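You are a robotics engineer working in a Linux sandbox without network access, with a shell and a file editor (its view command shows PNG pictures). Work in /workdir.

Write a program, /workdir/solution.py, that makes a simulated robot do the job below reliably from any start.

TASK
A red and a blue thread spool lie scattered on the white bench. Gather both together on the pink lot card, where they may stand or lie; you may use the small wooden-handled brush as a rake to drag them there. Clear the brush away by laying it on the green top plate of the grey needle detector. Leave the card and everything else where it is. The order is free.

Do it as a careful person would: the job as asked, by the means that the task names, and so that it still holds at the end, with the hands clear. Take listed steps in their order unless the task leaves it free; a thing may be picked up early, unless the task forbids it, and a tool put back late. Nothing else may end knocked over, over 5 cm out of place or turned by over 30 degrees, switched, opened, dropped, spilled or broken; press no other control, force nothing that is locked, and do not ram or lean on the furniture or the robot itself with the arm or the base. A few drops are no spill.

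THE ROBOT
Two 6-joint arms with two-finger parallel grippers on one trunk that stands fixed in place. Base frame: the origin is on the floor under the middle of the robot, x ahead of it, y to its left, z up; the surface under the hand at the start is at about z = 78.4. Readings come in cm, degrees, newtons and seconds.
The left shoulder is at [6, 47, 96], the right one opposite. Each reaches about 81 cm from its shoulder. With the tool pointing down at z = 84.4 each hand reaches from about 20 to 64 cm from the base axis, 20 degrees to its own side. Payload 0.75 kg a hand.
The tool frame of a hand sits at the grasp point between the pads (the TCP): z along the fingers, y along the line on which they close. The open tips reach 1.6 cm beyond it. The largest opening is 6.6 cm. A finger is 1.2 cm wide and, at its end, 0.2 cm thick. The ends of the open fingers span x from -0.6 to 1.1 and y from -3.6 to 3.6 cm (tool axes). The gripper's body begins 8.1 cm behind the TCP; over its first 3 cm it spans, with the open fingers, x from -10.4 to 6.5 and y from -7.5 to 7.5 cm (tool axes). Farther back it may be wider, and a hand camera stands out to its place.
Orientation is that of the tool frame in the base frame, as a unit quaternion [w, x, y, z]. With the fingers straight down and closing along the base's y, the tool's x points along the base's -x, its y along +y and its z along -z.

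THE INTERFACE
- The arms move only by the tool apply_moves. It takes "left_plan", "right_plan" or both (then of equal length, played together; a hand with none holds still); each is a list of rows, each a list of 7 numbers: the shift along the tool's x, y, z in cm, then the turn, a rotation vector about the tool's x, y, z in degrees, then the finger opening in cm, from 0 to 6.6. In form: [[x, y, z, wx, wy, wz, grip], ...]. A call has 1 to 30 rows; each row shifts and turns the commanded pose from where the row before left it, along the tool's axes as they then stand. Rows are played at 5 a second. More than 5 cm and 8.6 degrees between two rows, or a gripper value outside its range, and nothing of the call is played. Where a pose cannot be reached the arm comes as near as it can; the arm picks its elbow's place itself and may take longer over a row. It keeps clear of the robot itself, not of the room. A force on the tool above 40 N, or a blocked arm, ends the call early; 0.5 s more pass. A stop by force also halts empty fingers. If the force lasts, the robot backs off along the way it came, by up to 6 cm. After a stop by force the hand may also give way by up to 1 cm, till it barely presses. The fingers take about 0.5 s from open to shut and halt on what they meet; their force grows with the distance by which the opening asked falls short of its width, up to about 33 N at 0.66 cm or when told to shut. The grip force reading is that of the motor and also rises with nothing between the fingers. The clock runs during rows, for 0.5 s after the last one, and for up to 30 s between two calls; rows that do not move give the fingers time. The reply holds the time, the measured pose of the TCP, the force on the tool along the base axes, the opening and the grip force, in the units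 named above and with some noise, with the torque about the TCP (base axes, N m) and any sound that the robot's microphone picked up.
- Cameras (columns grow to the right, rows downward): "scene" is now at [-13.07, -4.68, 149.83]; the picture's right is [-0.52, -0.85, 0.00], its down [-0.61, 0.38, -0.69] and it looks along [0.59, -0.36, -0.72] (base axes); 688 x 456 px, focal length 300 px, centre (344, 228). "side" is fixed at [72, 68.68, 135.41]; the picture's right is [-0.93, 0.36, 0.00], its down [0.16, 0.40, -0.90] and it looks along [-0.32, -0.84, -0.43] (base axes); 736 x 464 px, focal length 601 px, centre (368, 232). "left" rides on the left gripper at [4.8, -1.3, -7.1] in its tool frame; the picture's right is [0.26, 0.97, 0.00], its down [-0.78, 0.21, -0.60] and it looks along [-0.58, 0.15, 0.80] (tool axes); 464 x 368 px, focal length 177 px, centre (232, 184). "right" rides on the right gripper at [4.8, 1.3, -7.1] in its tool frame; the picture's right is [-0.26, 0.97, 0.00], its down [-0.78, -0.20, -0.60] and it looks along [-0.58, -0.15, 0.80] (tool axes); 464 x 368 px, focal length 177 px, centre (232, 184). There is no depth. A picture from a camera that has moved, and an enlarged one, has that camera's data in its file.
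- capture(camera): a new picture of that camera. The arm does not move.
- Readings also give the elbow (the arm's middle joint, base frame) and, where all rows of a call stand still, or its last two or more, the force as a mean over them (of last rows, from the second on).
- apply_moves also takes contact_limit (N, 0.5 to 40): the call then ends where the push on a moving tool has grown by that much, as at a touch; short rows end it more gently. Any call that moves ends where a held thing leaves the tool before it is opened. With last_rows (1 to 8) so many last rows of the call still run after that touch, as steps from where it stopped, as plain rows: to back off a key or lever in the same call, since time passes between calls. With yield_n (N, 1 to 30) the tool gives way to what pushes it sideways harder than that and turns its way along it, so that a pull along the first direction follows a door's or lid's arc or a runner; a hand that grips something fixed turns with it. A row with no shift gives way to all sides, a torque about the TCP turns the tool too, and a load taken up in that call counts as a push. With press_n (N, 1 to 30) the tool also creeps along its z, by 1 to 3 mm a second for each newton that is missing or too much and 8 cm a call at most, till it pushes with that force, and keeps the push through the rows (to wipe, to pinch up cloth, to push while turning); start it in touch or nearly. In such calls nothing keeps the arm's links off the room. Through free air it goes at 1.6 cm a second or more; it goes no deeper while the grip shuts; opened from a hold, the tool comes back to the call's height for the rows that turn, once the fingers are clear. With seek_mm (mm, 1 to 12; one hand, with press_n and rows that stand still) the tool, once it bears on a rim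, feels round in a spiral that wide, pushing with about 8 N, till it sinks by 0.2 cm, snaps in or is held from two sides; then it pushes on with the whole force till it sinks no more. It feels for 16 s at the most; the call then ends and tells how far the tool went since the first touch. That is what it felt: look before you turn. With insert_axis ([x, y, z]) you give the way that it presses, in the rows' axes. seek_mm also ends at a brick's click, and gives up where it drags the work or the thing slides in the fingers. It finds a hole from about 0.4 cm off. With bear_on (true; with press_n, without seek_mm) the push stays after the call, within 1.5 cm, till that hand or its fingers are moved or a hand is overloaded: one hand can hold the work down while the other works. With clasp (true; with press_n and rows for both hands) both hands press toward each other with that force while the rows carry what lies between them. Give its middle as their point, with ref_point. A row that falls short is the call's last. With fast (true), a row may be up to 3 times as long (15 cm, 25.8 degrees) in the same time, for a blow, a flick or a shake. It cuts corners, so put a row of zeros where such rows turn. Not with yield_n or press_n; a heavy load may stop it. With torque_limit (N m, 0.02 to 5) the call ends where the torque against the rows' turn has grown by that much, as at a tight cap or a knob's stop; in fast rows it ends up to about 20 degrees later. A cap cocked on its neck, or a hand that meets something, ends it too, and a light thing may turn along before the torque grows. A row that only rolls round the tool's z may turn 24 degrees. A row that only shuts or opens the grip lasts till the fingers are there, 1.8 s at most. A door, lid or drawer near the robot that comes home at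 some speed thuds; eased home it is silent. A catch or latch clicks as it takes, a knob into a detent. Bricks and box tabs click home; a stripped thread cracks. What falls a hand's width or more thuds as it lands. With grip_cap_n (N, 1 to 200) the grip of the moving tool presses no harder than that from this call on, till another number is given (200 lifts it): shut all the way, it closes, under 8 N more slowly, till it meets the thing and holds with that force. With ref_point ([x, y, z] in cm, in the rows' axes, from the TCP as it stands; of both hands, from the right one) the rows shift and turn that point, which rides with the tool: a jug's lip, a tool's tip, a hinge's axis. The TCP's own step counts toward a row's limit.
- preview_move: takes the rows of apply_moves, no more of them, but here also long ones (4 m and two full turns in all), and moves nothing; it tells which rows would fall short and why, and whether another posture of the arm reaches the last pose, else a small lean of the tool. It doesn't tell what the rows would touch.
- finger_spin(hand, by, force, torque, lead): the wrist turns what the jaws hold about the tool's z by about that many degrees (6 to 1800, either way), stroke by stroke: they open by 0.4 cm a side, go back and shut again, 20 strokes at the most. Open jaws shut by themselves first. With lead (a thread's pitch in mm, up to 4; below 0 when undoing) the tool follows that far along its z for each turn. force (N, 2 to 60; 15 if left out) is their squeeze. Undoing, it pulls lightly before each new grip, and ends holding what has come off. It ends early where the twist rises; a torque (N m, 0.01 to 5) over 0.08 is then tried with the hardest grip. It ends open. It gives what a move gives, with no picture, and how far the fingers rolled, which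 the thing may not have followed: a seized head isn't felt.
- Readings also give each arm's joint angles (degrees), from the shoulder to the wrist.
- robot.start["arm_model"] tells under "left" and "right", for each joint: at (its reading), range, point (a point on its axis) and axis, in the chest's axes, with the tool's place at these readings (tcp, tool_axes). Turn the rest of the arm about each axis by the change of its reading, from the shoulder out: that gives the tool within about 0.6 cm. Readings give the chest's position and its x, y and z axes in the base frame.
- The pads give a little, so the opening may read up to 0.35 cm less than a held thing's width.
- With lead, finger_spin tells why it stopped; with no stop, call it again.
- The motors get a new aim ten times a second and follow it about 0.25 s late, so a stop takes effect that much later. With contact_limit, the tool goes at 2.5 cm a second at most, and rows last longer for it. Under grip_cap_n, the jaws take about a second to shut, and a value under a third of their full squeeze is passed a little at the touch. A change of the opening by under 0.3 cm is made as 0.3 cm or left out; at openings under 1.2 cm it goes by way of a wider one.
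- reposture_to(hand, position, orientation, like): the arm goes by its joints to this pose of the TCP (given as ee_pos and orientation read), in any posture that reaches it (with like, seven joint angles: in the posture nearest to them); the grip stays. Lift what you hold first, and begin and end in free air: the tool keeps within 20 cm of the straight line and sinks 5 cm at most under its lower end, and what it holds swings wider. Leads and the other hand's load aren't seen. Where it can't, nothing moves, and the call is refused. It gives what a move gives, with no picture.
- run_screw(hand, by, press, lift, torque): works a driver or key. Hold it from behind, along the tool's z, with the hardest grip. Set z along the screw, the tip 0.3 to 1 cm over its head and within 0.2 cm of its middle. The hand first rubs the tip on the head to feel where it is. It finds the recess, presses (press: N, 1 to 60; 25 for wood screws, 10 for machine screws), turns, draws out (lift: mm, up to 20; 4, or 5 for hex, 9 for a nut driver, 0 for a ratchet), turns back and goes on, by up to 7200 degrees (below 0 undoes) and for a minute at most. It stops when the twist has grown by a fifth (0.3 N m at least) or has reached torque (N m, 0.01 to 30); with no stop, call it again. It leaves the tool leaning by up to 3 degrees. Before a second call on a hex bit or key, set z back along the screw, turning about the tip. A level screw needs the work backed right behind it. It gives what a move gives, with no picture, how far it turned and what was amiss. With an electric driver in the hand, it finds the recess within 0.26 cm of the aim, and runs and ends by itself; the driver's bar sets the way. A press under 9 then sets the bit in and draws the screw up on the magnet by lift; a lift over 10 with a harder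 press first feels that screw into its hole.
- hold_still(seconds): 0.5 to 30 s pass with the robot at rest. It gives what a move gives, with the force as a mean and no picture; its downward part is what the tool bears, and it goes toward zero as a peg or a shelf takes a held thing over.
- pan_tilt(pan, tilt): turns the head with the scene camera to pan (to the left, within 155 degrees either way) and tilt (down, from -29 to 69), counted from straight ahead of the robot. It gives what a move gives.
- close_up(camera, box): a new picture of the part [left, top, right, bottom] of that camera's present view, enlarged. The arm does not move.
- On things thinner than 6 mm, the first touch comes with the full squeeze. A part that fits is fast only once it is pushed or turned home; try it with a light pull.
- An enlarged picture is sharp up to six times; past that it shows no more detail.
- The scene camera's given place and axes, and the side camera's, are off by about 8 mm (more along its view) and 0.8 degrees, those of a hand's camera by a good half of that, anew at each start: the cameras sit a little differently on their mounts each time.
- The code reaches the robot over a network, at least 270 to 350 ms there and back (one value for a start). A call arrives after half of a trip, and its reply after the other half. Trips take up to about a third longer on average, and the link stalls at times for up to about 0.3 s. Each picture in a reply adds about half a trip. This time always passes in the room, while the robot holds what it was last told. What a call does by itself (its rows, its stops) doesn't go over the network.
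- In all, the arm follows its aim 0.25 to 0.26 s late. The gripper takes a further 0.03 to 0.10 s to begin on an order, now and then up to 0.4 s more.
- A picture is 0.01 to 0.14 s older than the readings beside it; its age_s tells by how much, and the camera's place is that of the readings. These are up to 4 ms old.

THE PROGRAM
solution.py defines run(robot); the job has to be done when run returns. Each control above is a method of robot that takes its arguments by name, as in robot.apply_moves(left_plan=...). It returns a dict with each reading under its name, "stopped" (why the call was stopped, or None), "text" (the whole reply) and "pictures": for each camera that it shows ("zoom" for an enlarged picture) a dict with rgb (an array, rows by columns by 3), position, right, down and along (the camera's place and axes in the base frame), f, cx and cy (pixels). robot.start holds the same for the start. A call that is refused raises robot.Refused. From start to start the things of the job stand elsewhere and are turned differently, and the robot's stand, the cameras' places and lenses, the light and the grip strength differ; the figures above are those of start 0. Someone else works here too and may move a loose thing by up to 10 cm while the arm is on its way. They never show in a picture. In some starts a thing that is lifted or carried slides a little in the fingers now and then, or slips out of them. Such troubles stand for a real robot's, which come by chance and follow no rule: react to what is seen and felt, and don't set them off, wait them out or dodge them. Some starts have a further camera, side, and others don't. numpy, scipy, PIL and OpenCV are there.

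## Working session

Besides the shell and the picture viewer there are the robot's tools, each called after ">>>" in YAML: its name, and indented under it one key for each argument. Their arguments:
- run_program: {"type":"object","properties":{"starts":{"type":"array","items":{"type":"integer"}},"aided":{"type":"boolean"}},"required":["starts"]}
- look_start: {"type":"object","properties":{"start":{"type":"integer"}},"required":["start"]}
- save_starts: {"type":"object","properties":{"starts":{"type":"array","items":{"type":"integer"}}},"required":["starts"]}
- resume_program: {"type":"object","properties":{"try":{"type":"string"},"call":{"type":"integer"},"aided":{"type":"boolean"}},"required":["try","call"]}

Start 0 reads:
time: 0.0
left_ee_pos: [34.67, 7.26, 101.99]
left_orientation: [-0.004, 0.001, 1.0, 0.006]
left_wrist_force: [0.4, -0.1, -0.3]
left_torque: [-0.01, -0.01, -0.03]
left_finger_gap: 6.61
left_grasp_force: 0.1
left_joint angles: [54.2, 28.1, 0.0, 57.4, 0.0, 95.3, 54.1]
left_elbow: [17.3, 31.29, 119.59]
right_ee_pos: [35.69, -34.29, 106.23]
right_orientation: [-0.003, 0.001, 1.0, -0.002]
right_wrist_force: [-0.1, 0.3, 0.6]
right_torque: [0.01, 0.04, 0.02]
right_finger_gap: 6.61
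right_grasp_force: 0.1
right_joint angles: [23.2, -6.6, 0.0, 97.2, 0.0, 89.9, 23.2]
right_elbow: [8.3, -45.98, 126.49]
chest position: [0.01, -0.0, 96.02]
chest axes: [[1.0, 0.0, 0.0], [0.0, 1.0, 0.0], [0.0, 0.0, 1.0]]
head pan, tilt: [-31.6, 46.0]
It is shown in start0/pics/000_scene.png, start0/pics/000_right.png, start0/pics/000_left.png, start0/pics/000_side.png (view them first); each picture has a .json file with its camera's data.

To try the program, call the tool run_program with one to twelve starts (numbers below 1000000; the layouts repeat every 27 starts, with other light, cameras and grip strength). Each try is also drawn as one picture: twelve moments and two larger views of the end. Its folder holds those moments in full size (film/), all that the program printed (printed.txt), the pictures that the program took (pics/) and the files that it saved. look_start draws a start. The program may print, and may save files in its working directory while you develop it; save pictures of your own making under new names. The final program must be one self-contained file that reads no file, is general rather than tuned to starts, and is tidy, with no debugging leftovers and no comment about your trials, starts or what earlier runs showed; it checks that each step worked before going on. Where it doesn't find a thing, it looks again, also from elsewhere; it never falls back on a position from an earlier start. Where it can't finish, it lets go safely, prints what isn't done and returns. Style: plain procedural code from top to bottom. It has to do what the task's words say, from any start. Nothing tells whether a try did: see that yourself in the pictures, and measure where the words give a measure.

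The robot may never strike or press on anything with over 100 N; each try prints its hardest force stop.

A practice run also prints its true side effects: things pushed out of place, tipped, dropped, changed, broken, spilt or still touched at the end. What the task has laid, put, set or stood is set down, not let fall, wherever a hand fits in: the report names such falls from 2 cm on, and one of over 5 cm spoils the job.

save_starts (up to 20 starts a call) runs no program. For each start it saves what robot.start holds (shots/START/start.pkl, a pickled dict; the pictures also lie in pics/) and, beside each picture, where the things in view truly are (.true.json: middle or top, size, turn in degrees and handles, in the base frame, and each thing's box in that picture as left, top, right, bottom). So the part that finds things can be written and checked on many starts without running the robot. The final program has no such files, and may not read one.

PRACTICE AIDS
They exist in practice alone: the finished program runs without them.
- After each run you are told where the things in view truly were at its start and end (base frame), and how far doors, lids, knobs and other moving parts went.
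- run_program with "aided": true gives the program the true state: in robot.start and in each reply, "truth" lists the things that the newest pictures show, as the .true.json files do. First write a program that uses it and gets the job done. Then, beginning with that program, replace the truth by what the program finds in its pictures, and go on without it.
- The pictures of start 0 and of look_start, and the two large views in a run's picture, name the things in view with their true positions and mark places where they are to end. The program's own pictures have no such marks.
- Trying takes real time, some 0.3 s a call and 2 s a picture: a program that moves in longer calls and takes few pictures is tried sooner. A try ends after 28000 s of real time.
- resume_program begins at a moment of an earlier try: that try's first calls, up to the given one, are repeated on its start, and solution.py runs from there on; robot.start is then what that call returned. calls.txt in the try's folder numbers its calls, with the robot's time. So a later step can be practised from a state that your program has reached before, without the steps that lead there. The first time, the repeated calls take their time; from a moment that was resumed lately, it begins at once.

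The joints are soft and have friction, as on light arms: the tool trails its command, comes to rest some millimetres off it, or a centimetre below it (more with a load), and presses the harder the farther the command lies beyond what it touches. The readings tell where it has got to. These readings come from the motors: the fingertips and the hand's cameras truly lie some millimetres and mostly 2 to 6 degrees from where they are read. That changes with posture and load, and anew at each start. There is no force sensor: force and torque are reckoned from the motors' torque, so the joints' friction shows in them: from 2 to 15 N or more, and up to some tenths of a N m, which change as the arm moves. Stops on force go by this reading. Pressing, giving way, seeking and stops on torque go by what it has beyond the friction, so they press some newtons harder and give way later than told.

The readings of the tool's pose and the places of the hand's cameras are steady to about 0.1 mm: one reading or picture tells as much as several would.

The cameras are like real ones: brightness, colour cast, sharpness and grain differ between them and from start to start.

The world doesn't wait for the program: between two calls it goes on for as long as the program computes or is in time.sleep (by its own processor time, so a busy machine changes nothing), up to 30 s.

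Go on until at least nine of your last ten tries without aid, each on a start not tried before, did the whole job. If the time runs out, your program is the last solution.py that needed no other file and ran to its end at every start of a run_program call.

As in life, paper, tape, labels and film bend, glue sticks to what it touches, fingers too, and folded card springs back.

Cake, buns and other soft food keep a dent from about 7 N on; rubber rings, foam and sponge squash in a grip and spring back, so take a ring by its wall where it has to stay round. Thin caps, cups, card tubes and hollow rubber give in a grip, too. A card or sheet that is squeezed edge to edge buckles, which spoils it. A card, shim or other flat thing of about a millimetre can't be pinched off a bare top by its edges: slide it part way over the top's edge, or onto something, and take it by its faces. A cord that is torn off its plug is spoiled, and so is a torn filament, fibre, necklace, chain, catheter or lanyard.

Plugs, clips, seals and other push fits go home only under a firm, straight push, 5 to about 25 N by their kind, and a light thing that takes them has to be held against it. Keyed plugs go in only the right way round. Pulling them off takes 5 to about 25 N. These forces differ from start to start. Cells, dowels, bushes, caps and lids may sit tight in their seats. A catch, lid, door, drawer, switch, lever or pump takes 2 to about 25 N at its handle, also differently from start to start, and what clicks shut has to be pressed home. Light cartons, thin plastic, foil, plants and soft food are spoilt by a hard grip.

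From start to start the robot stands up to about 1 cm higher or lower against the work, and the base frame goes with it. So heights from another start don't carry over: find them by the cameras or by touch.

```bash
cd /workdir; ls -laR . | head -50; for f in start0/pics/*.json; do echo $f; cat $f; echo; done; nproc; python3 -V
```

```text
.:
total 16
drwxr-xr-x  4 agent agent 4096 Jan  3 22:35 .
drwxr-xr-x 22 root  root  4096 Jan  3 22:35 ..
drwxr-xr-x  2 agent agent 4096 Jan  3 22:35 pics
drwxr-xr-x  3 agent agent 4096 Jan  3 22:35 start0

./pics:
total 8
drwxr-xr-x 2 agent agent 4096 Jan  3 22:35 .
drwxr-xr-x 4 agent agent 4096 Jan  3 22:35 ..

./start0:
total 12
drwxr-xr-x 3 agent agent 4096 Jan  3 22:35 .
drwxr-xr-x 4 agent agent 4096 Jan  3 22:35 ..
drwxr-xr-x 2 agent agent 4096 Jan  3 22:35 pics

./start0/pics:
total 1468
drwxr-xr-x 2 agent agent   4096 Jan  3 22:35 .
drwxr-xr-x 3 agent agent   4096 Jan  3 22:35 ..
-rw-r--r-- 1 agent agent    193 Jan  1  1970 000_left.json
-rw-r--r-- 1 agent agent 262522 Jan  1  1970 000_left.png
-rw-r--r-- 1 agent agent    198 Jan  1  1970 000_right.json
-rw-r--r-- 1 agent agent 271127 Jan  1  1970 000_right.png
-rw-r--r-- 1 agent agent    197 Jan  1  1970 000_scene.json
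-rw-r--r-- 1 agent agent 457684 Jan  1  1970 000_scene.png
-rw-r--r-- 1 agent agent    195 Jan  1  1970 000_side.json
-rw-r--r-- 1 agent agent 476409 Jan  1  1970 000_side.png
start0/pics/000_left.json
{"position": [29.97, 6.12, 108.98], "right": [-0.2558, 0.9666, 0.0151], "down": [0.78, 0.1971, 0.5939], "along": [0.5711, 0.1637, -0.8044], "f": 176.8, "cx": 232.0, "cy": 184.0, "age_s": 0.105}
start0/pics/000_right.json
{"position": [30.99, -32.89, 113.48], "right": [0.2561, 0.9666, -0.0038], "down": [0.7796, -0.2043, 0.592], "along": [0.5715, -0.1545, -0.8059], "f": 176.8, "cx": 232.0, "cy": 184.0, "age_s": 0.095}
start0/pics/000_scene.json
{"position": [-13.07, -4.68, 149.83], "right": [-0.5235, -0.852, 0.0], "down": [-0.6127, 0.3765, -0.6949], "along": [0.5921, -0.3638, -0.7191], "f": 299.7, "cx": 344.0, "cy": 228.0, "age_s": 0.083}
start0/pics/000_side.json
{"position": [72.0, 68.68, 135.41], "right": [-0.9331, 0.3596, 0.0], "down": [0.1554, 0.4034, -0.9017], "along": [-0.3242, -0.8414, -0.4323], "f": 601.0, "cx": 368.0, "cy": 232.0, "age_s": 0.086}
2
Python 3.13.15
```

View /workdir/start0/pics/000_scene.png

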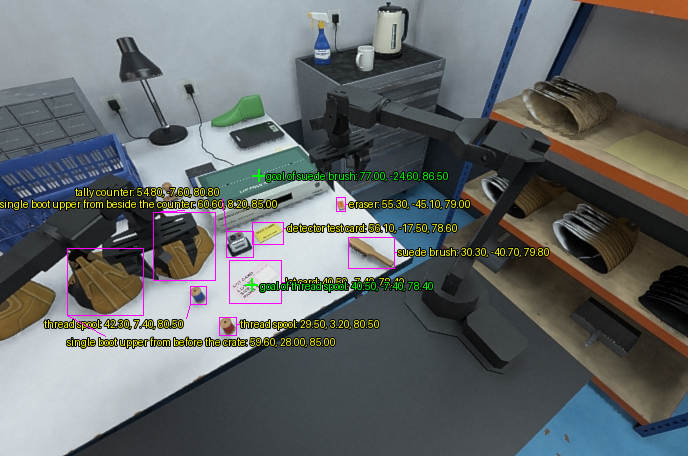

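View /workdir/start0/pics/000_right.png

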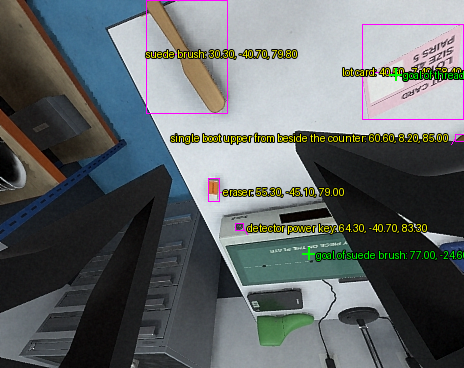

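View /workdir/start0/pics/000_left.png

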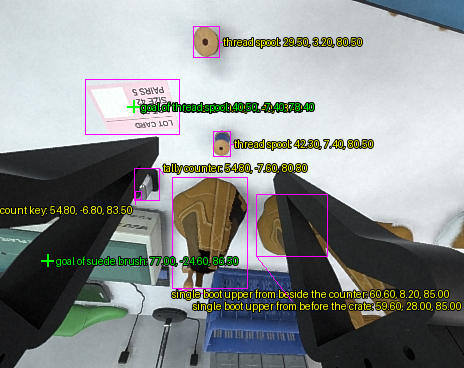

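View /workdir/start0/pics/000_side.png

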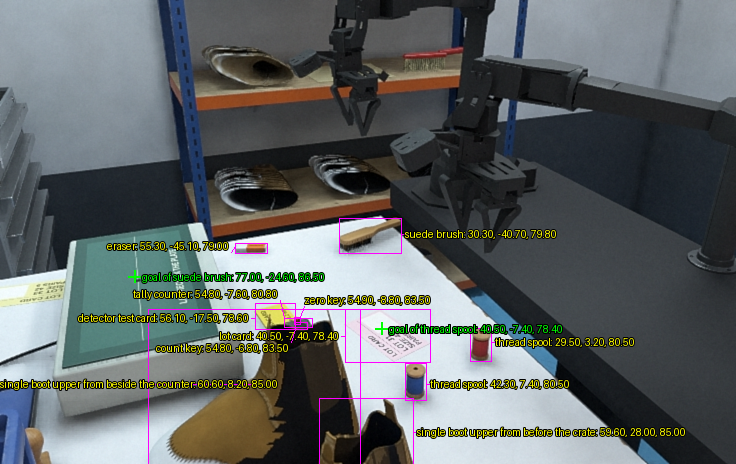

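>>> save_starts:
  starts: [0,1,2,3,4,5,6,7,8,9,10,11,12,13,14,15,16,17,18,19]

```text
shots/0: start.pkl, pics/000_scene.true.json, pics/000_right.true.json, pics/000_left.true.json, pics/000_side.true.json
shots/1: start.pkl, pics/000_scene.true.json, pics/000_right.true.json, pics/000_left.true.json, pics/000_side.true.json
shots/2: start.pkl, pics/000_scene.true.json, pics/000_right.true.json, pics/000_left.true.json, pics/000_side.true.json
shots/3: start.pkl, pics/000_scene.true.json, pics/000_right.true.json, pics/000_left.true.json, pics/000_side.true.json
shots/4: start.pkl, pics/000_scene.true.json, pics/000_right.true.json, pics/000_left.true.json, pics/000_side.true.json
shots/5: start.pkl, pics/000_scene.true.json, pics/000_right.true.json, pics/000_left.true.json, pics/000_side.true.json
shots/6: start.pkl, pics/000_scene.true.json, pics/000_right.true.json, pics/000_left.true.json, pics/000_side.true.json
shots/7: start.pkl, pics/000_scene.true.json, pics/000_right.true.json, pics/000_left.true.json, pics/000_side.true.json
shots/8: start.pkl, pics/000_scene.true.json, pics/000_right.true.json, pics/000_left.true.json, pics/000_side.true.json
shots/9: start.pkl, pics/000_scene.true.json, pics/000_right.true.json, pics/000_left.true.json, pics/000_side.true.json
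shots/10: start.pkl, pics/000_scene.true.json, pics/000_right.true.json, pics/000_left.true.json, pics/000_side.true.json
shots/11: start.pkl, pics/000_scene.true.json, pics/000_right.true.json, pics/000_left.true.json, pics/000_side.true.json
shots/12: start.pkl, pics/000_scene.true.json, pics/000_right.true.json, pics/000_left.true.json, pics/000_side.true.json
shots/13: start.pkl, pics/000_scene.true.json, pics/000_right.true.json, pics/000_left.true.json, pics/000_side.true.json
shots/14: start.pkl, pics/000_scene.true.json, pics/000_right.true.json, pics/000_left.true.json, pics/000_side.true.json
shots/15: start.pkl, pics/000_scene.true.json, pics/000_right.true.json, pics/000_left.true.json, pics/000_side.true.json
shots/16: start.pkl, pics/000_scene.true.json, pics/000_right.true.json, pics/000_left.true.json, pics/000_side.true.json
shots/17: start.pkl, pics/000_scene.true.json, pics/000_right.true.json, pics/000_left.true.json, pics/000_side.true.json
shots/18: start.pkl, pics/000_scene.true.json, pics/000_right.true.json, pics/000_left.true.json, pics/000_side.true.json
shots/19: start.pkl, pics/000_scene.true.json, pics/000_right.true.json, pics/000_left.true.json, pics/000_side.true.json
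```

```bash
cd /workdir; ls -R shots/0; cat shots/0/pics/000_scene.true.json; echo; python3 -c "
import pickle,pprint
d=pickle.load(open('shots/0/start.pkl','rb'))
for k,v in d.items():
    if k=='pictures':
        for c,p in v.items(): print(c,{a:(b if a!='rgb' else (b.shape,b.dtype)) for a,b in p.items()})
    else: print(k,':',v)
"; pip list 2>/dev/null
```

```text
shots/0:
pics
start.pkl

shots/0/pics:
000_left.json
000_left.png
000_left.true.json
000_right.json
000_right.png
000_right.true.json
000_scene.json
000_scene.png
000_scene.true.json
000_side.json
000_side.png
000_side.true.json
{"time_s": 0.0, "things": [{"name": "thread spool", "centre": [42.3, 7.4, 80.5], "size": [2.8, 2.8, 4.3], "yaw": 151.0, "tilt": 0, "foot_top_z": [78.4, 82.7], "box": [190, 286, 206, 304]}, {"name": "lot card", "top": [40.5, -7.4, 78.4], "size": [12.0, 7.0], "yaw": -76.0}, {"name": "thread spool", "centre": [29.5, 3.2, 80.5], "size": [2.8, 2.8, 4.3], "yaw": -90.0, "tilt": 0, "foot_top_z": [78.4, 82.7], "box": [219, 317, 236, 335]}, {"name": "suede brush", "centre": [30.3, -40.7, 79.8], "size": [16.0, 3.2, 2.8], "yaw": 19.0, "tilt": 0, "foot_top_z": [78.4, 81.2], "box": [348, 237, 394, 268]}, {"name": "detector plate", "top": [77.0, -24.6, 86.5], "size": [38.0, 19.0], "yaw": -90.0}, {"name": "lot card", "centre": [40.5, -7.4, 78.4], "size": [12.7, 7.6, 0.1], "yaw": -73.0, "tilt": 0, "foot_top_z": [78.4, 78.4], "box": [229, 260, 281, 303]}, {"name": "count key", "centre": [54.8, -6.8, 83.5], "handles": [[54.8, -6.8, 84.0]], "moves": "slides", "axis": [0.0, 0.0, -1.0], "now": -0.0, "shut_open": [0.0, 0.5]}, {"name": "zero key", "centre": [54.9, -8.8, 83.5], "handles": [[54.9, -8.8, 84.0]], "moves": "slides", "axis": [0.0, 0.0, -1.0], "now": -0.0, "shut_open": [0.0, 0.5]}, {"name": "single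 boot upper from beside the counter", "centre": [60.6, 8.2, 85.0], "corners": [[77.3, 9.7, 78.5], [58.0, 16.4, 78.5], [51.7, 6.2, 78.5], [68.8, -0.3, 78.5]], "top_z": 96.0, "box": [153, 212, 215, 280]}, {"name": "tally counter", "centre": [54.8, -7.6, 80.8], "size": [6.8, 6.0, 4.8], "yaw": -89.0, "tilt": 0, "foot_top_z": [78.4, 83.2], "box": [226, 231, 253, 257]}, {"name": "eraser", "centre": [55.3, -45.1, 79.0], "size": [6.2, 2.2, 1.2], "yaw": -19.0, "tilt": 0, "foot_top_z": [78.4, 79.5], "box": [336, 197, 345, 211]}, {"name": "detector power key", "centre": [64.3, -40.7, 83.3], "handles": [[64.2, -40.7, 83.3]], "moves": "slides", "axis": [1.0, 0.01, 0.0], "now": -0.0, "shut_open": [0.0, 0.2]}, {"name": "detector test card", "centre": [56.1, -17.5, 78.6], "size": [8.5, 5.4, 0.5], "yaw": -83.0, "tilt": 0, "foot_top_z": [78.4, 78.9], "box": [252, 222, 283, 244]}, {"name": "single boot upper from before the crate", "centre": [59.6, 28.0, 85.0], "corners": [[76.7, 30.6, 78.5], [68.6, 37.4, 78.5], [50.5, 29.2, 78.5], [54.4, 20.6, 78.5]], "top_z": 96.0, "box": [67, 248, 143, 315]}]}
stopped : None
text : time: 0.0
left_ee_pos: [34.67, 7.26, 101.99]
left_orientation: [-0.004, 0.001, 1.0, 0.006]
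left_wrist_force: [0.4, -0.1, -0.3]
left_torque: [-0.01, -0.01, -0.03]
left_finger_gap: 6.61
left_grasp_force: 0.1
left_joint angles: [54.2, 28.1, 0.0, 57.4, 0.0, 95.3, 54.1]
left_elbow: [17.3, 31.29, 119.59]
right_ee_pos: [35.69, -34.29, 106.23]
right_orientation: [-0.003, 0.001, 1.0, -0.002]
right_wrist_force: [-0.1, 0.3, 0.6]
right_torque: [0.01, 0.04, 0.02]
right_finger_gap: 6.61
right_grasp_force: 0.1
right_joint angles: [23.2, -6.6, 0.0, 97.2, 0.0, 89.9, 23.2]
right_elbow: [8.3, -45.98, 126.49]
chest position: [0.01, -0.0, 96.02]
chest axes: [[1.0, 0.0, 0.0], [0.0, 1.0, 0.0], [0.0, 0.0, 1.0]]
head pan, tilt: [-31.6, 46.0]
time : 0.0
left_ee_pos : [34.67, 7.26, 101.99]
left_orientation : [-0.004, 0.001, 1.0, 0.006]
left_wrist_force : [0.4, -0.1, -0.3]
left_torque : [-0.01, -0.01, -0.03]
left_finger_gap : 6.61
left_grasp_force : 0.1
left_joint angles : [54.2, 28.1, 0.0, 57.4, 0.0, 95.3, 54.1]
left_elbow : [17.3, 31.29, 119.59]
right_ee_pos : [35.69, -34.29, 106.23]
right_orientation : [-0.003, 0.001, 1.0, -0.002]
right_wrist_force : [-0.1, 0.3, 0.6]
right_torque : [0.01, 0.04, 0.02]
right_finger_gap : 6.61
right_grasp_force : 0.1
right_joint angles : [23.2, -6.6, 0.0, 97.2, 0.0, 89.9, 23.2]
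right_elbow : [8.3, -45.98, 126.49]
chest position : [0.01, -0.0, 96.02]
chest axes : [[1.0, 0.0, 0.0], [0.0, 1.0, 0.0], [0.0, 0.0, 1.0]]
head pan, tilt : [-31.6, 46.0]
scene {'position': array([-13.07,  -4.68, 149.83]), 'right': array([-0.5235, -0.852 ,  0.    ]), 'down': array([-0.6127,  0.3765, -0.6949]), 'along': array([ 0.5921, -0.3638, -0.7191]), 'f': 299.7, 'cx': 344.0, 'cy': 228.0, 'age_s': 0.083, 'rgb': ((456, 688, 3), dtype('uint8'))}
right {'position': array([ 30.99, -32.89, 113.48]), 'right': array([ 0.2561,  0.9666, -0.0038]), 'down': array([ 0.7796, -0.2043,  0.592 ]), 'along': array([ 0.5715, -0.1545, -0.8059]), 'f': 176.8, 'cx': 232.0, 'cy': 184.0, 'age_s': 0.095, 'rgb': ((368, 464, 3), dtype('uint8'))}
left {'position': array([ 29.97,   6.12, 108.98]), 'right': array([-0.2558,  0.9666,  0.0151]), 'down': array([0.78  , 0.1971, 0.5939]), 'along': array([ 0.5711,  0.1637, -0.8044]), 'f': 176.8, 'cx': 232.0, 'cy': 184.0, 'age_s': 0.105, 'rgb': ((368, 464, 3), dtype('uint8'))}
side {'position': array([ 72.  ,  68.68, 135.41]), 'right': array([-0.9331,  0.3596,  0.    ]), 'down': array([ 0.1554,  0.4034, -0.9017]), 'along': array([-0.3242, -0.8414, -0.4323]), 'f': 601.0, 'cx': 368.0, 'cy': 232.0, 'age_s': 0.086, 'rgb': ((464, 736, 3), dtype('uint8'))}
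arm_model : {'left': {'at': [54.22, 28.14, 0.0, 57.41, 0.01, 95.31, 54.1], 'range': [[-175.0, 175.0], [-104.0, 70.0], [0.0, 0.0], [2.0, 178.0], [-175.0, 175.0], [-105.0, 126.0], [-175.0, 175.0]], 'point': [[6.0, 47.0, -4.81], [6.0, 47.0, 0.0], [6.0, 47.0, 0.0], [17.34, 31.26, 23.64], [29.0, 15.09, 25.19], [34.83, 7.0, 25.97], [34.74, 7.12, 15.5]], 'axis': [[0.0, 0.0, -1.0], [0.8112, 0.5847, 0.0], [0.0, 0.0, 0.0], [0.8112, 0.5847, 0.0], [-0.583, 0.8088, -0.0775], [0.8112, 0.5847, -0.0002], [0.0089, -0.0121, 0.9999]], 'slides': [False, False, False, False, False, False, False], 'tcp': [34.66, 7.24, 6.0], 'tool_axes': [[-1.0, 0.0012, 0.0082], [0.0013, 0.9999, 0.0121], [-0.0082, 0.0121, -0.9999]]}, 'right': {'at': [23.17, -6.6, 0.0, 97.18, 0.01, 89.94, 23.17], 'range': [[-175.0, 175.0], [-104.0, 70.0], [0.0, 0.0], [2.0, 178.0], [-175.0, 175.0], [-105.0, 126.0], [-175.0, 175.0]], 'point': [[6.0, -47.0, -4.8], [6.0, -47.0, 0.0], [6.0, -47.0, 0.0], [8.27, -46.03, 30.49], [26.65, -38.16, 30.28], [35.85, -34.23, 30.18], [35.76, -34.26, 19.71]], 'axis': [[0.0, 0.0, 1.0], [-0.3934, 0.9194, 0.0], [0.0, 0.0, 0.0], [-0.3934, 0.9194, 0.0], [0.9193, 0.3934, -0.0101], [-0.3934, 0.9194, 0.0002], [-0.0084, -0.0033, -1.0]], 'slides': [False, False, False, False, False, False, False], 'tcp': [35.69, -34.29, 10.21], 'tool_axes': [[-1.0, 0.0009, 0.0076], [0.0009, 1.0, -0.0033], [-0.0076, -0.0033, -1.0]]}}
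```

>>> save_starts:
  starts: [20,21,22,23,24,25,26,27,28,29,30,31,32,33,34,35,36,37,38,39]

```text
shots/20: start.pkl, pics/000_scene.true.json, pics/000_right.true.json, pics/000_left.true.json, pics/000_side.true.json
shots/21: start.pkl, pics/000_scene.true.json, pics/000_right.true.json, pics/000_left.true.json, pics/000_side.true.json
shots/22: start.pkl, pics/000_scene.true.json, pics/000_right.true.json, pics/000_left.true.json, pics/000_side.true.json
shots/23: start.pkl, pics/000_scene.true.json, pics/000_right.true.json, pics/000_left.true.json, pics/000_side.true.json
shots/24: start.pkl, pics/000_scene.true.json, pics/000_right.true.json, pics/000_left.true.json, pics/000_side.true.json
shots/25: start.pkl, pics/000_scene.true.json, pics/000_right.true.json, pics/000_left.true.json, pics/000_side.true.json
shots/26: start.pkl, pics/000_scene.true.json, pics/000_right.true.json, pics/000_left.true.json, pics/000_side.true.json
shots/27: start.pkl, pics/000_scene.true.json, pics/000_right.true.json, pics/000_left.true.json, pics/000_side.true.json
shots/28: start.pkl, pics/000_scene.true.json, pics/000_right.true.json, pics/000_left.true.json, pics/000_side.true.json
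shots/29: start.pkl, pics/000_scene.true.json, pics/000_right.true.json, pics/000_left.true.json, pics/000_side.true.json
shots/30: start.pkl, pics/000_scene.true.json, pics/000_right.true.json, pics/000_left.true.json, pics/000_side.true.json
shots/31: start.pkl, pics/000_scene.true.json, pics/000_right.true.json, pics/000_left.true.json, pics/000_side.true.json
shots/32: start.pkl, pics/000_scene.true.json, pics/000_right.true.json, pics/000_left.true.json, pics/000_side.true.json
shots/33: start.pkl, pics/000_scene.true.json, pics/000_right.true.json, pics/000_left.true.json, pics/000_side.true.json
shots/34: start.pkl, pics/000_scene.true.json, pics/000_right.true.json, pics/000_left.true.json, pics/000_side.true.json
shots/35: start.pkl, pics/000_scene.true.json, pics/000_right.true.json, pics/000_left.true.json, pics/000_side.true.json
shots/36: start.pkl, pics/000_scene.true.json, pics/000_right.true.json, pics/000_left.true.json, pics/000_side.true.json
shots/37: start.pkl, pics/000_scene.true.json, pics/000_right.true.json, pics/000_left.true.json, pics/000_side.true.json
shots/38: start.pkl, pics/000_scene.true.json, pics/000_right.true.json, pics/000_left.true.json, pics/000_side.true.json
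shots/39: start.pkl, pics/000_scene.true.json, pics/000_right.true.json, pics/000_left.true.json, pics/000_side.true.json
```

```bash
cd /workdir; mkdir -p dev; cat > dev/summ.py <<'E'
import pickle,json,glob,sys
import numpy as np
def truth(s):
    T={}
    for f in sorted(glob.glob(f'shots/{s}/pics/*.true.json')):
        for t in json.load(open(f))['things']:
            k=(t['name'],tuple(t.get('centre',t.get('top'))),'top' in t)
            T[k]=t
    return list(T.values())
if __name__=='__main__':
  for s in range(int(sys.argv[1]),int(sys.argv[2])):
    d=pickle.load(open(f'shots/{s}/start.pkl','rb'))
    print('==',s,list(d['pictures']),d['head pan, tilt'],d['left_ee_pos'],d['right_ee_pos'],d['pictures']['scene']['position'],d['pictures']['scene']['f'],d['pictures']['left']['f'],d['chest position'])
    for t in truth(s):
        if t['name'] in('thread spool','lot card','suede brush','detector plate'):
            print('   ',t['name'],t.get('centre',t.get('top')),t['size'],t['yaw'],t.get('tilt'),t.get('foot_top_z'))
E
python3 dev/summ.py 0 20
```

```text
== 0 ['scene', 'right', 'left', 'side'] [-31.6, 46.0] [34.67, 7.26, 101.99] [35.69, -34.29, 106.23] [-13.07  -4.68 149.83] 299.7 176.8 [0.01, -0.0, 96.02]
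    thread spool [42.3, 7.4, 80.5] [2.8, 2.8, 4.3] 151.0 0 [78.4, 82.7]
    lot card [40.5, -7.4, 78.4] [12.0, 7.0] -76.0 None None
    thread spool [29.5, 3.2, 80.5] [2.8, 2.8, 4.3] -90.0 0 [78.4, 82.7]
    suede brush [30.3, -40.7, 79.8] [16.0, 3.2, 2.8] 19.0 0 [78.4, 81.2]
    detector plate [77.0, -24.6, 86.5] [38.0, 19.0] -90.0 None None
    lot card [40.5, -7.4, 78.4] [12.7, 7.6, 0.1] -73.0 0 [78.4, 78.4]
== 1 ['scene', 'right', 'left', 'side'] [-13.0, 45.7] [27.1, 10.42, 107.08] [35.01, -22.91, 103.99] [-12.12  -1.98 150.06] 278.2 176.8 [-0.0, -0.0, 96.0]
    thread spool [38.0, 17.5, 79.2] [2.8, 2.8, 4.3] 59.0 0 [77.1, 81.4]
    lot card [42.9, 4.3, 77.1] [12.0, 7.0] -55.0 None None
    thread spool [34.2, -4.4, 79.2] [2.8, 2.8, 4.3] 88.0 0 [77.1, 81.4]
    suede brush [27.8, -25.1, 78.5] [16.0, 3.2, 2.8] 94.0 0 [77.1, 79.9]
    detector plate [76.2, -18.0, 85.2] [38.0, 19.0] -94.0 None None
    lot card [42.9, 4.3, 77.1] [12.7, 7.6, 0.1] -52.0 0 [77.1, 77.1]
== 2 ['scene', 'right', 'left', 'side'] [15.4, 41.3] [31.43, 72.94, 100.93] [33.73, -10.76, 102.09] [-11.84   2.45 150.75] 261.3 176.8 [0.02, 0.01, 96.0]
    thread spool [61.5, 26.0, 80.6] [2.8, 2.8, 4.3] -83.0 0 [78.5, 82.8]
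    lot card [50.7, 4.6, 78.5] [12.0, 7.0] -52.0 None None
    thread spool [57.0, 14.6, 80.6] [2.8, 2.8, 4.3] -34.0 0 [78.5, 82.8]
    suede brush [35.6, -9.3, 79.9] [16.0, 3.2, 2.8] -142.0 0 [78.5, 81.3]
    detector plate [77.1, -21.5, 86.6] [38.0, 19.0] -129.0 None None
    lot card [50.7, 4.6, 78.5] [12.7, 7.6, 0.1] -49.0 0 [78.5, 78.5]
== 3 ['scene', 'right', 'left', 'side'] [17.8, 38.2] [29.45, 37.07, 105.47] [28.96, 1.34, 101.64] [-11.71   2.88 151.25] 345.4 176.8 [-0.01, -0.02, 96.0]
    thread spool [29.4, 56.4, 80.3] [2.8, 2.8, 4.3] -43.0 0 [78.2, 82.5]
    lot card [46.2, 35.3, 78.3] [12.0, 7.0] 99.0 None None
    thread spool [36.0, 50.8, 80.3] [2.8, 2.8, 4.3] -15.0 0 [78.2, 82.5]
    suede brush [46.1, 10.5, 79.6] [16.0, 3.2, 2.8] -29.0 0 [78.2, 81.0]
    detector plate [78.3, 28.5, 86.3] [38.0, 19.0] -83.0 None None
    lot card [46.2, 35.3, 78.2] [12.7, 7.6, 0.1] 102.0 0 [78.2, 78.3]
== 4 ['scene', 'right', 'left', 'side'] [24.1, 38.4] [30.58, 37.06, 112.93] [39.51, -47.03, 103.58] [-12.1    3.85 151.21] 339.3 176.8 [0.01, 0.0, 96.01]
    thread spool [38.8, 72.3, 81.0] [2.8, 2.8, 4.3] -51.0 0 [78.8, 83.1]
    lot card [33.2, 50.7, 78.9] [12.0, 7.0] -138.0 None None
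    thread spool [45.2, 54.7, 81.0] [2.8, 2.8, 4.3] -121.0 0 [78.8, 83.1]
    suede brush [52.3, 22.5, 80.2] [16.0, 3.2, 2.8] 52.0 0 [78.8, 81.6]
    detector plate [79.4, 32.4, 87.0] [38.0, 19.0] -85.0 None None
    lot card [33.2, 50.7, 78.9] [12.7, 7.6, 0.1] -135.0 0 [78.8, 78.9]
== 5 ['scene', 'right', 'left', 'side'] [-2.3, 43.2] [35.24, 3.34, 101.83] [28.86, -20.55, 113.21] [-11.67  -0.36 150.44] 342.1 176.8 [0.0, 0.0, 96.01]
    thread spool [51.2, 7.3, 80.5] [2.8, 2.8, 4.3] 46.0 0 [78.3, 82.6]
    lot card [32.6, -12.9, 78.4] [12.0, 7.0] 174.0 None None
    thread spool [43.4, 2.7, 80.5] [2.8, 2.8, 4.3] 66.0 0 [78.3, 82.6]
    suede brush [29.2, -26.7, 79.7] [16.0, 3.2, 2.8] -114.0 0 [78.3, 81.1]
    detector plate [76.4, -22.2, 86.5] [38.0, 19.0] -96.0 None None
    lot card [32.6, -12.9, 78.3] [12.7, 7.6, 0.1] 177.0 0 [78.3, 78.4]
== 6 ['scene', 'right', 'left', 'side'] [-36.9, 52.6] [41.17, 55.97, 100.69] [38.09, -41.76, 113.26] [-14.23  -4.85 149.04] 353.3 176.8 [-0.0, 0.01, 96.0]
    thread spool [48.3, -2.6, 80.5] [2.8, 2.8, 4.3] -174.0 0 [78.3, 82.6]
    lot card [35.3, -34.2, 78.4] [12.0, 7.0] -118.0 None None
    thread spool [26.9, -4.6, 80.5] [2.8, 2.8, 4.3] -98.0 0 [78.3, 82.6]
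    suede brush [36.9, -49.2, 79.7] [16.0, 3.2, 2.8] -17.0 0 [78.3, 81.1]
    detector plate [77.8, -38.7, 86.5] [38.0, 19.0] -93.0 None None
    lot card [35.3, -34.2, 78.4] [12.7, 7.6, 0.1] -115.0 0 [78.3, 78.4]
== 7 ['scene', 'right', 'left', 'side'] [-22.4, 44.3] [34.97, 5.5, 101.28] [42.71, -25.4, 101.42] [-12.44  -3.41 150.28] 272.8 176.8 [0.01, -0.01, 96.01]
    thread spool [35.0, 2.5, 79.9] [2.8, 2.8, 4.3] -158.0 0 [77.8, 82.1]
    lot card [41.1, -18.4, 77.8] [12.0, 7.0] -88.0 None None
    thread spool [33.1, 19.0, 79.9] [2.8, 2.8, 4.3] -48.0 0 [77.8, 82.1]
    suede brush [38.9, -34.4, 79.2] [16.0, 3.2, 2.8] 166.0 0 [77.8, 80.6]
    detector plate [75.0, -16.1, 85.9] [38.0, 19.0] -89.0 None None
    lot card [41.1, -18.4, 77.8] [12.7, 7.6, 0.1] -85.0 0 [77.8, 77.8]
== 8 ['scene', 'right', 'left', 'side'] [-24.0, 54.8] [33.1, 12.68, 101.25] [31.52, -16.17, 104.78] [-13.53  -3.19 148.74] 298.3 176.8 [-0.0, -0.0, 96.02]
    thread spool [50.0, 5.3, 79.6] [2.8, 2.8, 4.3] -175.0 0 [77.5, 81.8]
    lot card [40.1, -0.7, 77.6] [12.0, 7.0] 63.0 None None
    thread spool [28.3, 16.6, 79.6] [2.8, 2.8, 4.3] -132.0 0 [77.5, 81.8]
    suede brush [30.2, -18.1, 78.9] [16.0, 3.2, 2.8] -92.0 0 [77.5, 80.3]
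    detector plate [74.9, -12.7, 85.6] [38.0, 19.0] -93.0 None None
    lot card [40.1, -0.7, 77.5] [12.7, 7.6, 0.1] 66.0 0 [77.5, 77.6]
== 9 ['scene', 'right', 'left', 'side'] [23.5, 40.4] [32.69, 39.15, 105.09] [28.91, 1.44, 102.03] [-12.2    3.7  150.89] 274.6 176.8 [-0.01, -0.0, 95.99]
    thread spool [47.5, 70.4, 80.8] [2.8, 2.8, 4.3] 45.0 0 [78.6, 82.9]
    lot card [35.6, 44.4, 78.7] [12.0, 7.0] -131.0 None None
    thread spool [24.9, 62.4, 80.8] [2.8, 2.8, 4.3] -120.0 0 [78.6, 82.9]
    suede brush [37.4, 26.0, 80.0] [16.0, 3.2, 2.8] 10.0 0 [78.6, 81.4]
    detector plate [79.4, 31.5, 86.8] [38.0, 19.0] -86.0 None None
    lot card [35.6, 44.4, 78.6] [12.7, 7.6, 0.1] -128.0 0 [78.6, 78.7]
== 10 ['scene', 'right', 'left', 'side'] [22.7, 51.6] [35.11, 43.45, 110.41] [28.91, 1.55, 100.78] [-13.14   3.16 149.17] 317.4 176.8 [0.01, -0.0, 96.01]
    thread spool [37.9, 72.2, 79.4] [2.8, 2.8, 4.3] -167.0 0 [77.3, 81.6]
    lot card [32.4, 33.7, 77.4] [12.0, 7.0] -104.0 None None
    thread spool [35.7, 60.5, 79.4] [2.8, 2.8, 4.3] 155.0 0 [77.3, 81.6]
    suede brush [45.8, 16.7, 78.7] [16.0, 3.2, 2.8] 80.0 0 [77.3, 80.1]
    detector plate [81.0, 33.2, 85.4] [38.0, 19.0] -84.0 None None
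    lot card [32.4, 33.7, 77.3] [12.7, 7.6, 0.1] -101.0 0 [77.3, 77.4]
== 11 ['scene', 'right', 'left', 'side'] [-7.7, 36.8] [28.18, 7.02, 108.45] [30.58, -17.85, 109.54] [-11.25  -1.28 151.48] 269.4 176.8 [-0.01, -0.01, 96.02]
    thread spool [51.4, 22.1, 79.9] [2.8, 2.8, 4.3] -10.0 0 [77.7, 82.0]
    lot card [37.2, -0.2, 77.8] [12.0, 7.0] -2.0 None None
    thread spool [35.6, 7.5, 79.9] [2.8, 2.8, 4.3] 94.0 0 [77.7, 82.0]
    suede brush [41.4, -35.8, 79.1] [16.0, 3.2, 2.8] -34.0 0 [77.7, 80.5]
    detector plate [77.6, -20.3, 85.9] [38.0, 19.0] -95.0 None None
    lot card [37.2, -0.2, 77.7] [12.7, 7.6, 0.1] 1.0 0 [77.7, 77.8]
== 12 ['scene', 'right', 'left', 'side'] [8.5, 55.0] [28.29, 6.44, 106.95] [30.73, -17.71, 107.31] [-12.98   1.16 148.71] 291.6 176.8 [-0.02, 0.0, 96.0]
    thread spool [46.0, 14.4, 79.2] [2.8, 2.8, 4.3] 118.0 0 [77.0, 81.3]
    lot card [31.5, -8.2, 77.1] [12.0, 7.0] 161.0 None None
    thread spool [37.3, 1.9, 79.2] [2.8, 2.8, 4.3] -95.0 0 [77.0, 81.3]
    suede brush [47.5, -29.6, 78.4] [16.0, 3.2, 2.8] 149.0 0 [77.0, 79.8]
    detector plate [74.9, -20.5, 85.2] [38.0, 19.0] -92.0 None None
    lot card [31.5, -8.2, 77.1] [12.7, 7.6, 0.1] 164.0 0 [77.0, 77.1]
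== 13 ['scene', 'right', 'left', 'side'] [42.7, 44.9] [27.97, 42.36, 106.26] [39.53, -46.94, 103.55] [-14.17   6.02 150.18] 353.4 176.8 [0.0, 0.0, 96.01]
    thread spool [45.5, 66.8, 80.2] [2.8, 2.8, 4.3] -78.0 0 [78.1, 82.4]
    lot card [42.3, 43.7, 78.1] [12.0, 7.0] -16.0 None None
    thread spool [22.5, 62.6, 80.2] [2.8, 2.8, 4.3] -46.0 0 [78.1, 82.4]
    suede brush [30.8, 21.7, 79.5] [16.0, 3.2, 2.8] 156.0 0 [78.1, 80.9]
    detector plate [76.8, 35.1, 86.2] [38.0, 19.0] -83.0 None None
    lot card [42.3, 43.7, 78.1] [12.7, 7.6, 0.1] -13.0 0 [78.1, 78.1]
== 14 ['scene', 'right', 'left', 'side'] [-1.3, 49.3] [37.83, 64.88, 105.19] [32.52, -26.34, 110.81] [-12.25  -0.18 149.52] 331.7 176.8 [0.01, 0.01, 95.99]
    thread spool [51.3, 5.7, 79.4] [2.8, 2.8, 4.3] 41.0 0 [77.3, 81.6]
    lot card [33.3, -12.6, 77.3] [12.0, 7.0] 60.0 None None
    thread spool [30.3, 9.6, 79.4] [2.8, 2.8, 4.3] 97.0 0 [77.3, 81.6]
    suede brush [37.8, -30.9, 78.7] [16.0, 3.2, 2.8] 45.0 0 [77.3, 80.1]
    detector plate [78.6, -29.1, 85.4] [38.0, 19.0] -95.0 None None
    lot card [33.3, -12.6, 77.3] [12.7, 7.6, 0.1] 63.0 0 [77.3, 77.3]
== 15 ['scene', 'right', 'left', 'side'] [4.4, 42.7] [28.76, 3.91, 105.2] [30.84, -17.32, 110.67] [-11.65   0.7  150.53] 304.9 176.8 [0.02, 0.0, 96.01]
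    thread spool [53.3, 16.7, 80.2] [2.8, 2.8, 4.3] 156.0 0 [78.1, 82.4]
    lot card [46.3, -4.3, 78.1] [12.0, 7.0] 174.0 None None
    thread spool [36.2, -2.8, 80.2] [2.8, 2.8, 4.3] -35.0 0 [78.1, 82.4]
    suede brush [36.4, -26.5, 79.5] [16.0, 3.2, 2.8] -124.0 0 [78.1, 80.9]
    detector plate [79.3, -27.1, 86.2] [38.0, 19.0] -95.0 None None
    lot card [46.3, -4.3, 78.1] [12.7, 7.6, 0.1] 177.0 0 [78.1, 78.1]
== 16 ['scene', 'right', 'left', 'side'] [41.0, 47.1] [26.61, 36.18, 112.38] [28.93, 1.3, 100.52] [-14.16   5.68 149.83] 259.5 176.8 [0.02, -0.02, 96.0]
    thread spool [43.1, 70.6, 79.2] [2.8, 2.8, 4.3] -23.0 0 [77.1, 81.4]
    lot card [45.0, 43.9, 77.1] [12.0, 7.0] 67.0 None None
    thread spool [33.9, 48.9, 79.2] [2.8, 2.8, 4.3] 49.0 0 [77.1, 81.4]
    suede brush [43.0, 17.2, 78.5] [16.0, 3.2, 2.8] 75.0 0 [77.1, 79.9]
    detector plate [78.1, 26.7, 85.2] [38.0, 19.0] -80.0 None None
    lot card [45.0, 43.9, 77.1] [12.7, 7.6, 0.1] 70.0 0 [77.1, 77.1]
== 17 ['scene', 'right', 'left', 'side'] [31.1, 35.8] [30.93, 41.97, 104.03] [28.93, 1.3, 101.54] [-12.47   4.96 151.64] 292.4 176.8 [-0.0, -0.01, 95.99]
    thread spool [44.4, 71.3, 80.1] [2.8, 2.8, 4.3] -13.0 0 [78.0, 82.3]
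    lot card [36.7, 57.1, 78.1] [12.0, 7.0] -32.0 None None
    thread spool [22.7, 63.3, 80.1] [2.8, 2.8, 4.3] -122.0 0 [78.0, 82.3]
    suede brush [46.3, 27.4, 79.4] [16.0, 3.2, 2.8] -115.0 0 [78.0, 80.8]
    detector plate [79.0, 38.0, 86.1] [38.0, 19.0] -81.0 None None
    lot card [36.7, 57.1, 78.0] [12.7, 7.6, 0.1] -29.0 0 [78.0, 78.1]
== 18 ['scene', 'right', 'left', 'side'] [12.4, 49.8] [37.27, 44.56, 104.54] [28.72, 3.1, 100.66] [-12.5    1.8  149.44] 277.6 176.8 [-0.02, -0.0, 96.0]
    thread spool [46.0, 60.5, 79.2] [2.8, 2.8, 4.3] 44.0 0 [77.1, 81.4]
    lot card [35.2, 25.0, 77.1] [12.0, 7.0] -96.0 None None
    thread spool [24.5, 59.0, 79.2] [2.8, 2.8, 4.3] -179.0 0 [77.1, 81.4]
    suede brush [35.4, 14.5, 78.5] [16.0, 3.2, 2.8] -172.0 0 [77.1, 79.9]
    detector plate [78.9, 25.5, 85.2] [38.0, 19.0] -82.0 None None
    lot card [35.2, 25.0, 77.1] [12.7, 7.6, 0.1] -93.0 0 [77.1, 77.1]
== 19 ['scene', 'right', 'left', 'side'] [-3.4, 42.0] [33.54, 11.52, 102.33] [34.11, -24.21, 109.45] [-11.57  -0.54 150.64] 318.4 176.8 [0.01, -0.01, 96.01]
    thread spool [35.0, 23.9, 80.9] [2.8, 2.8, 4.3] 103.0 0 [78.7, 83.0]
    lot card [43.3, -12.5, 78.8] [12.0, 7.0] -19.0 None None
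    thread spool [40.1, -3.7, 80.9] [2.8, 2.8, 4.3] -168.0 0 [78.7, 83.0]
    suede brush [36.1, -22.7, 80.1] [16.0, 3.2, 2.8] 11.0 0 [78.7, 81.5]
    detector plate [77.0, -22.3, 86.9] [38.0, 19.0] -97.0 None None
    lot card [43.3, -12.5, 78.8] [12.7, 7.6, 0.1] -16.0 0 [78.7, 78.8]
```

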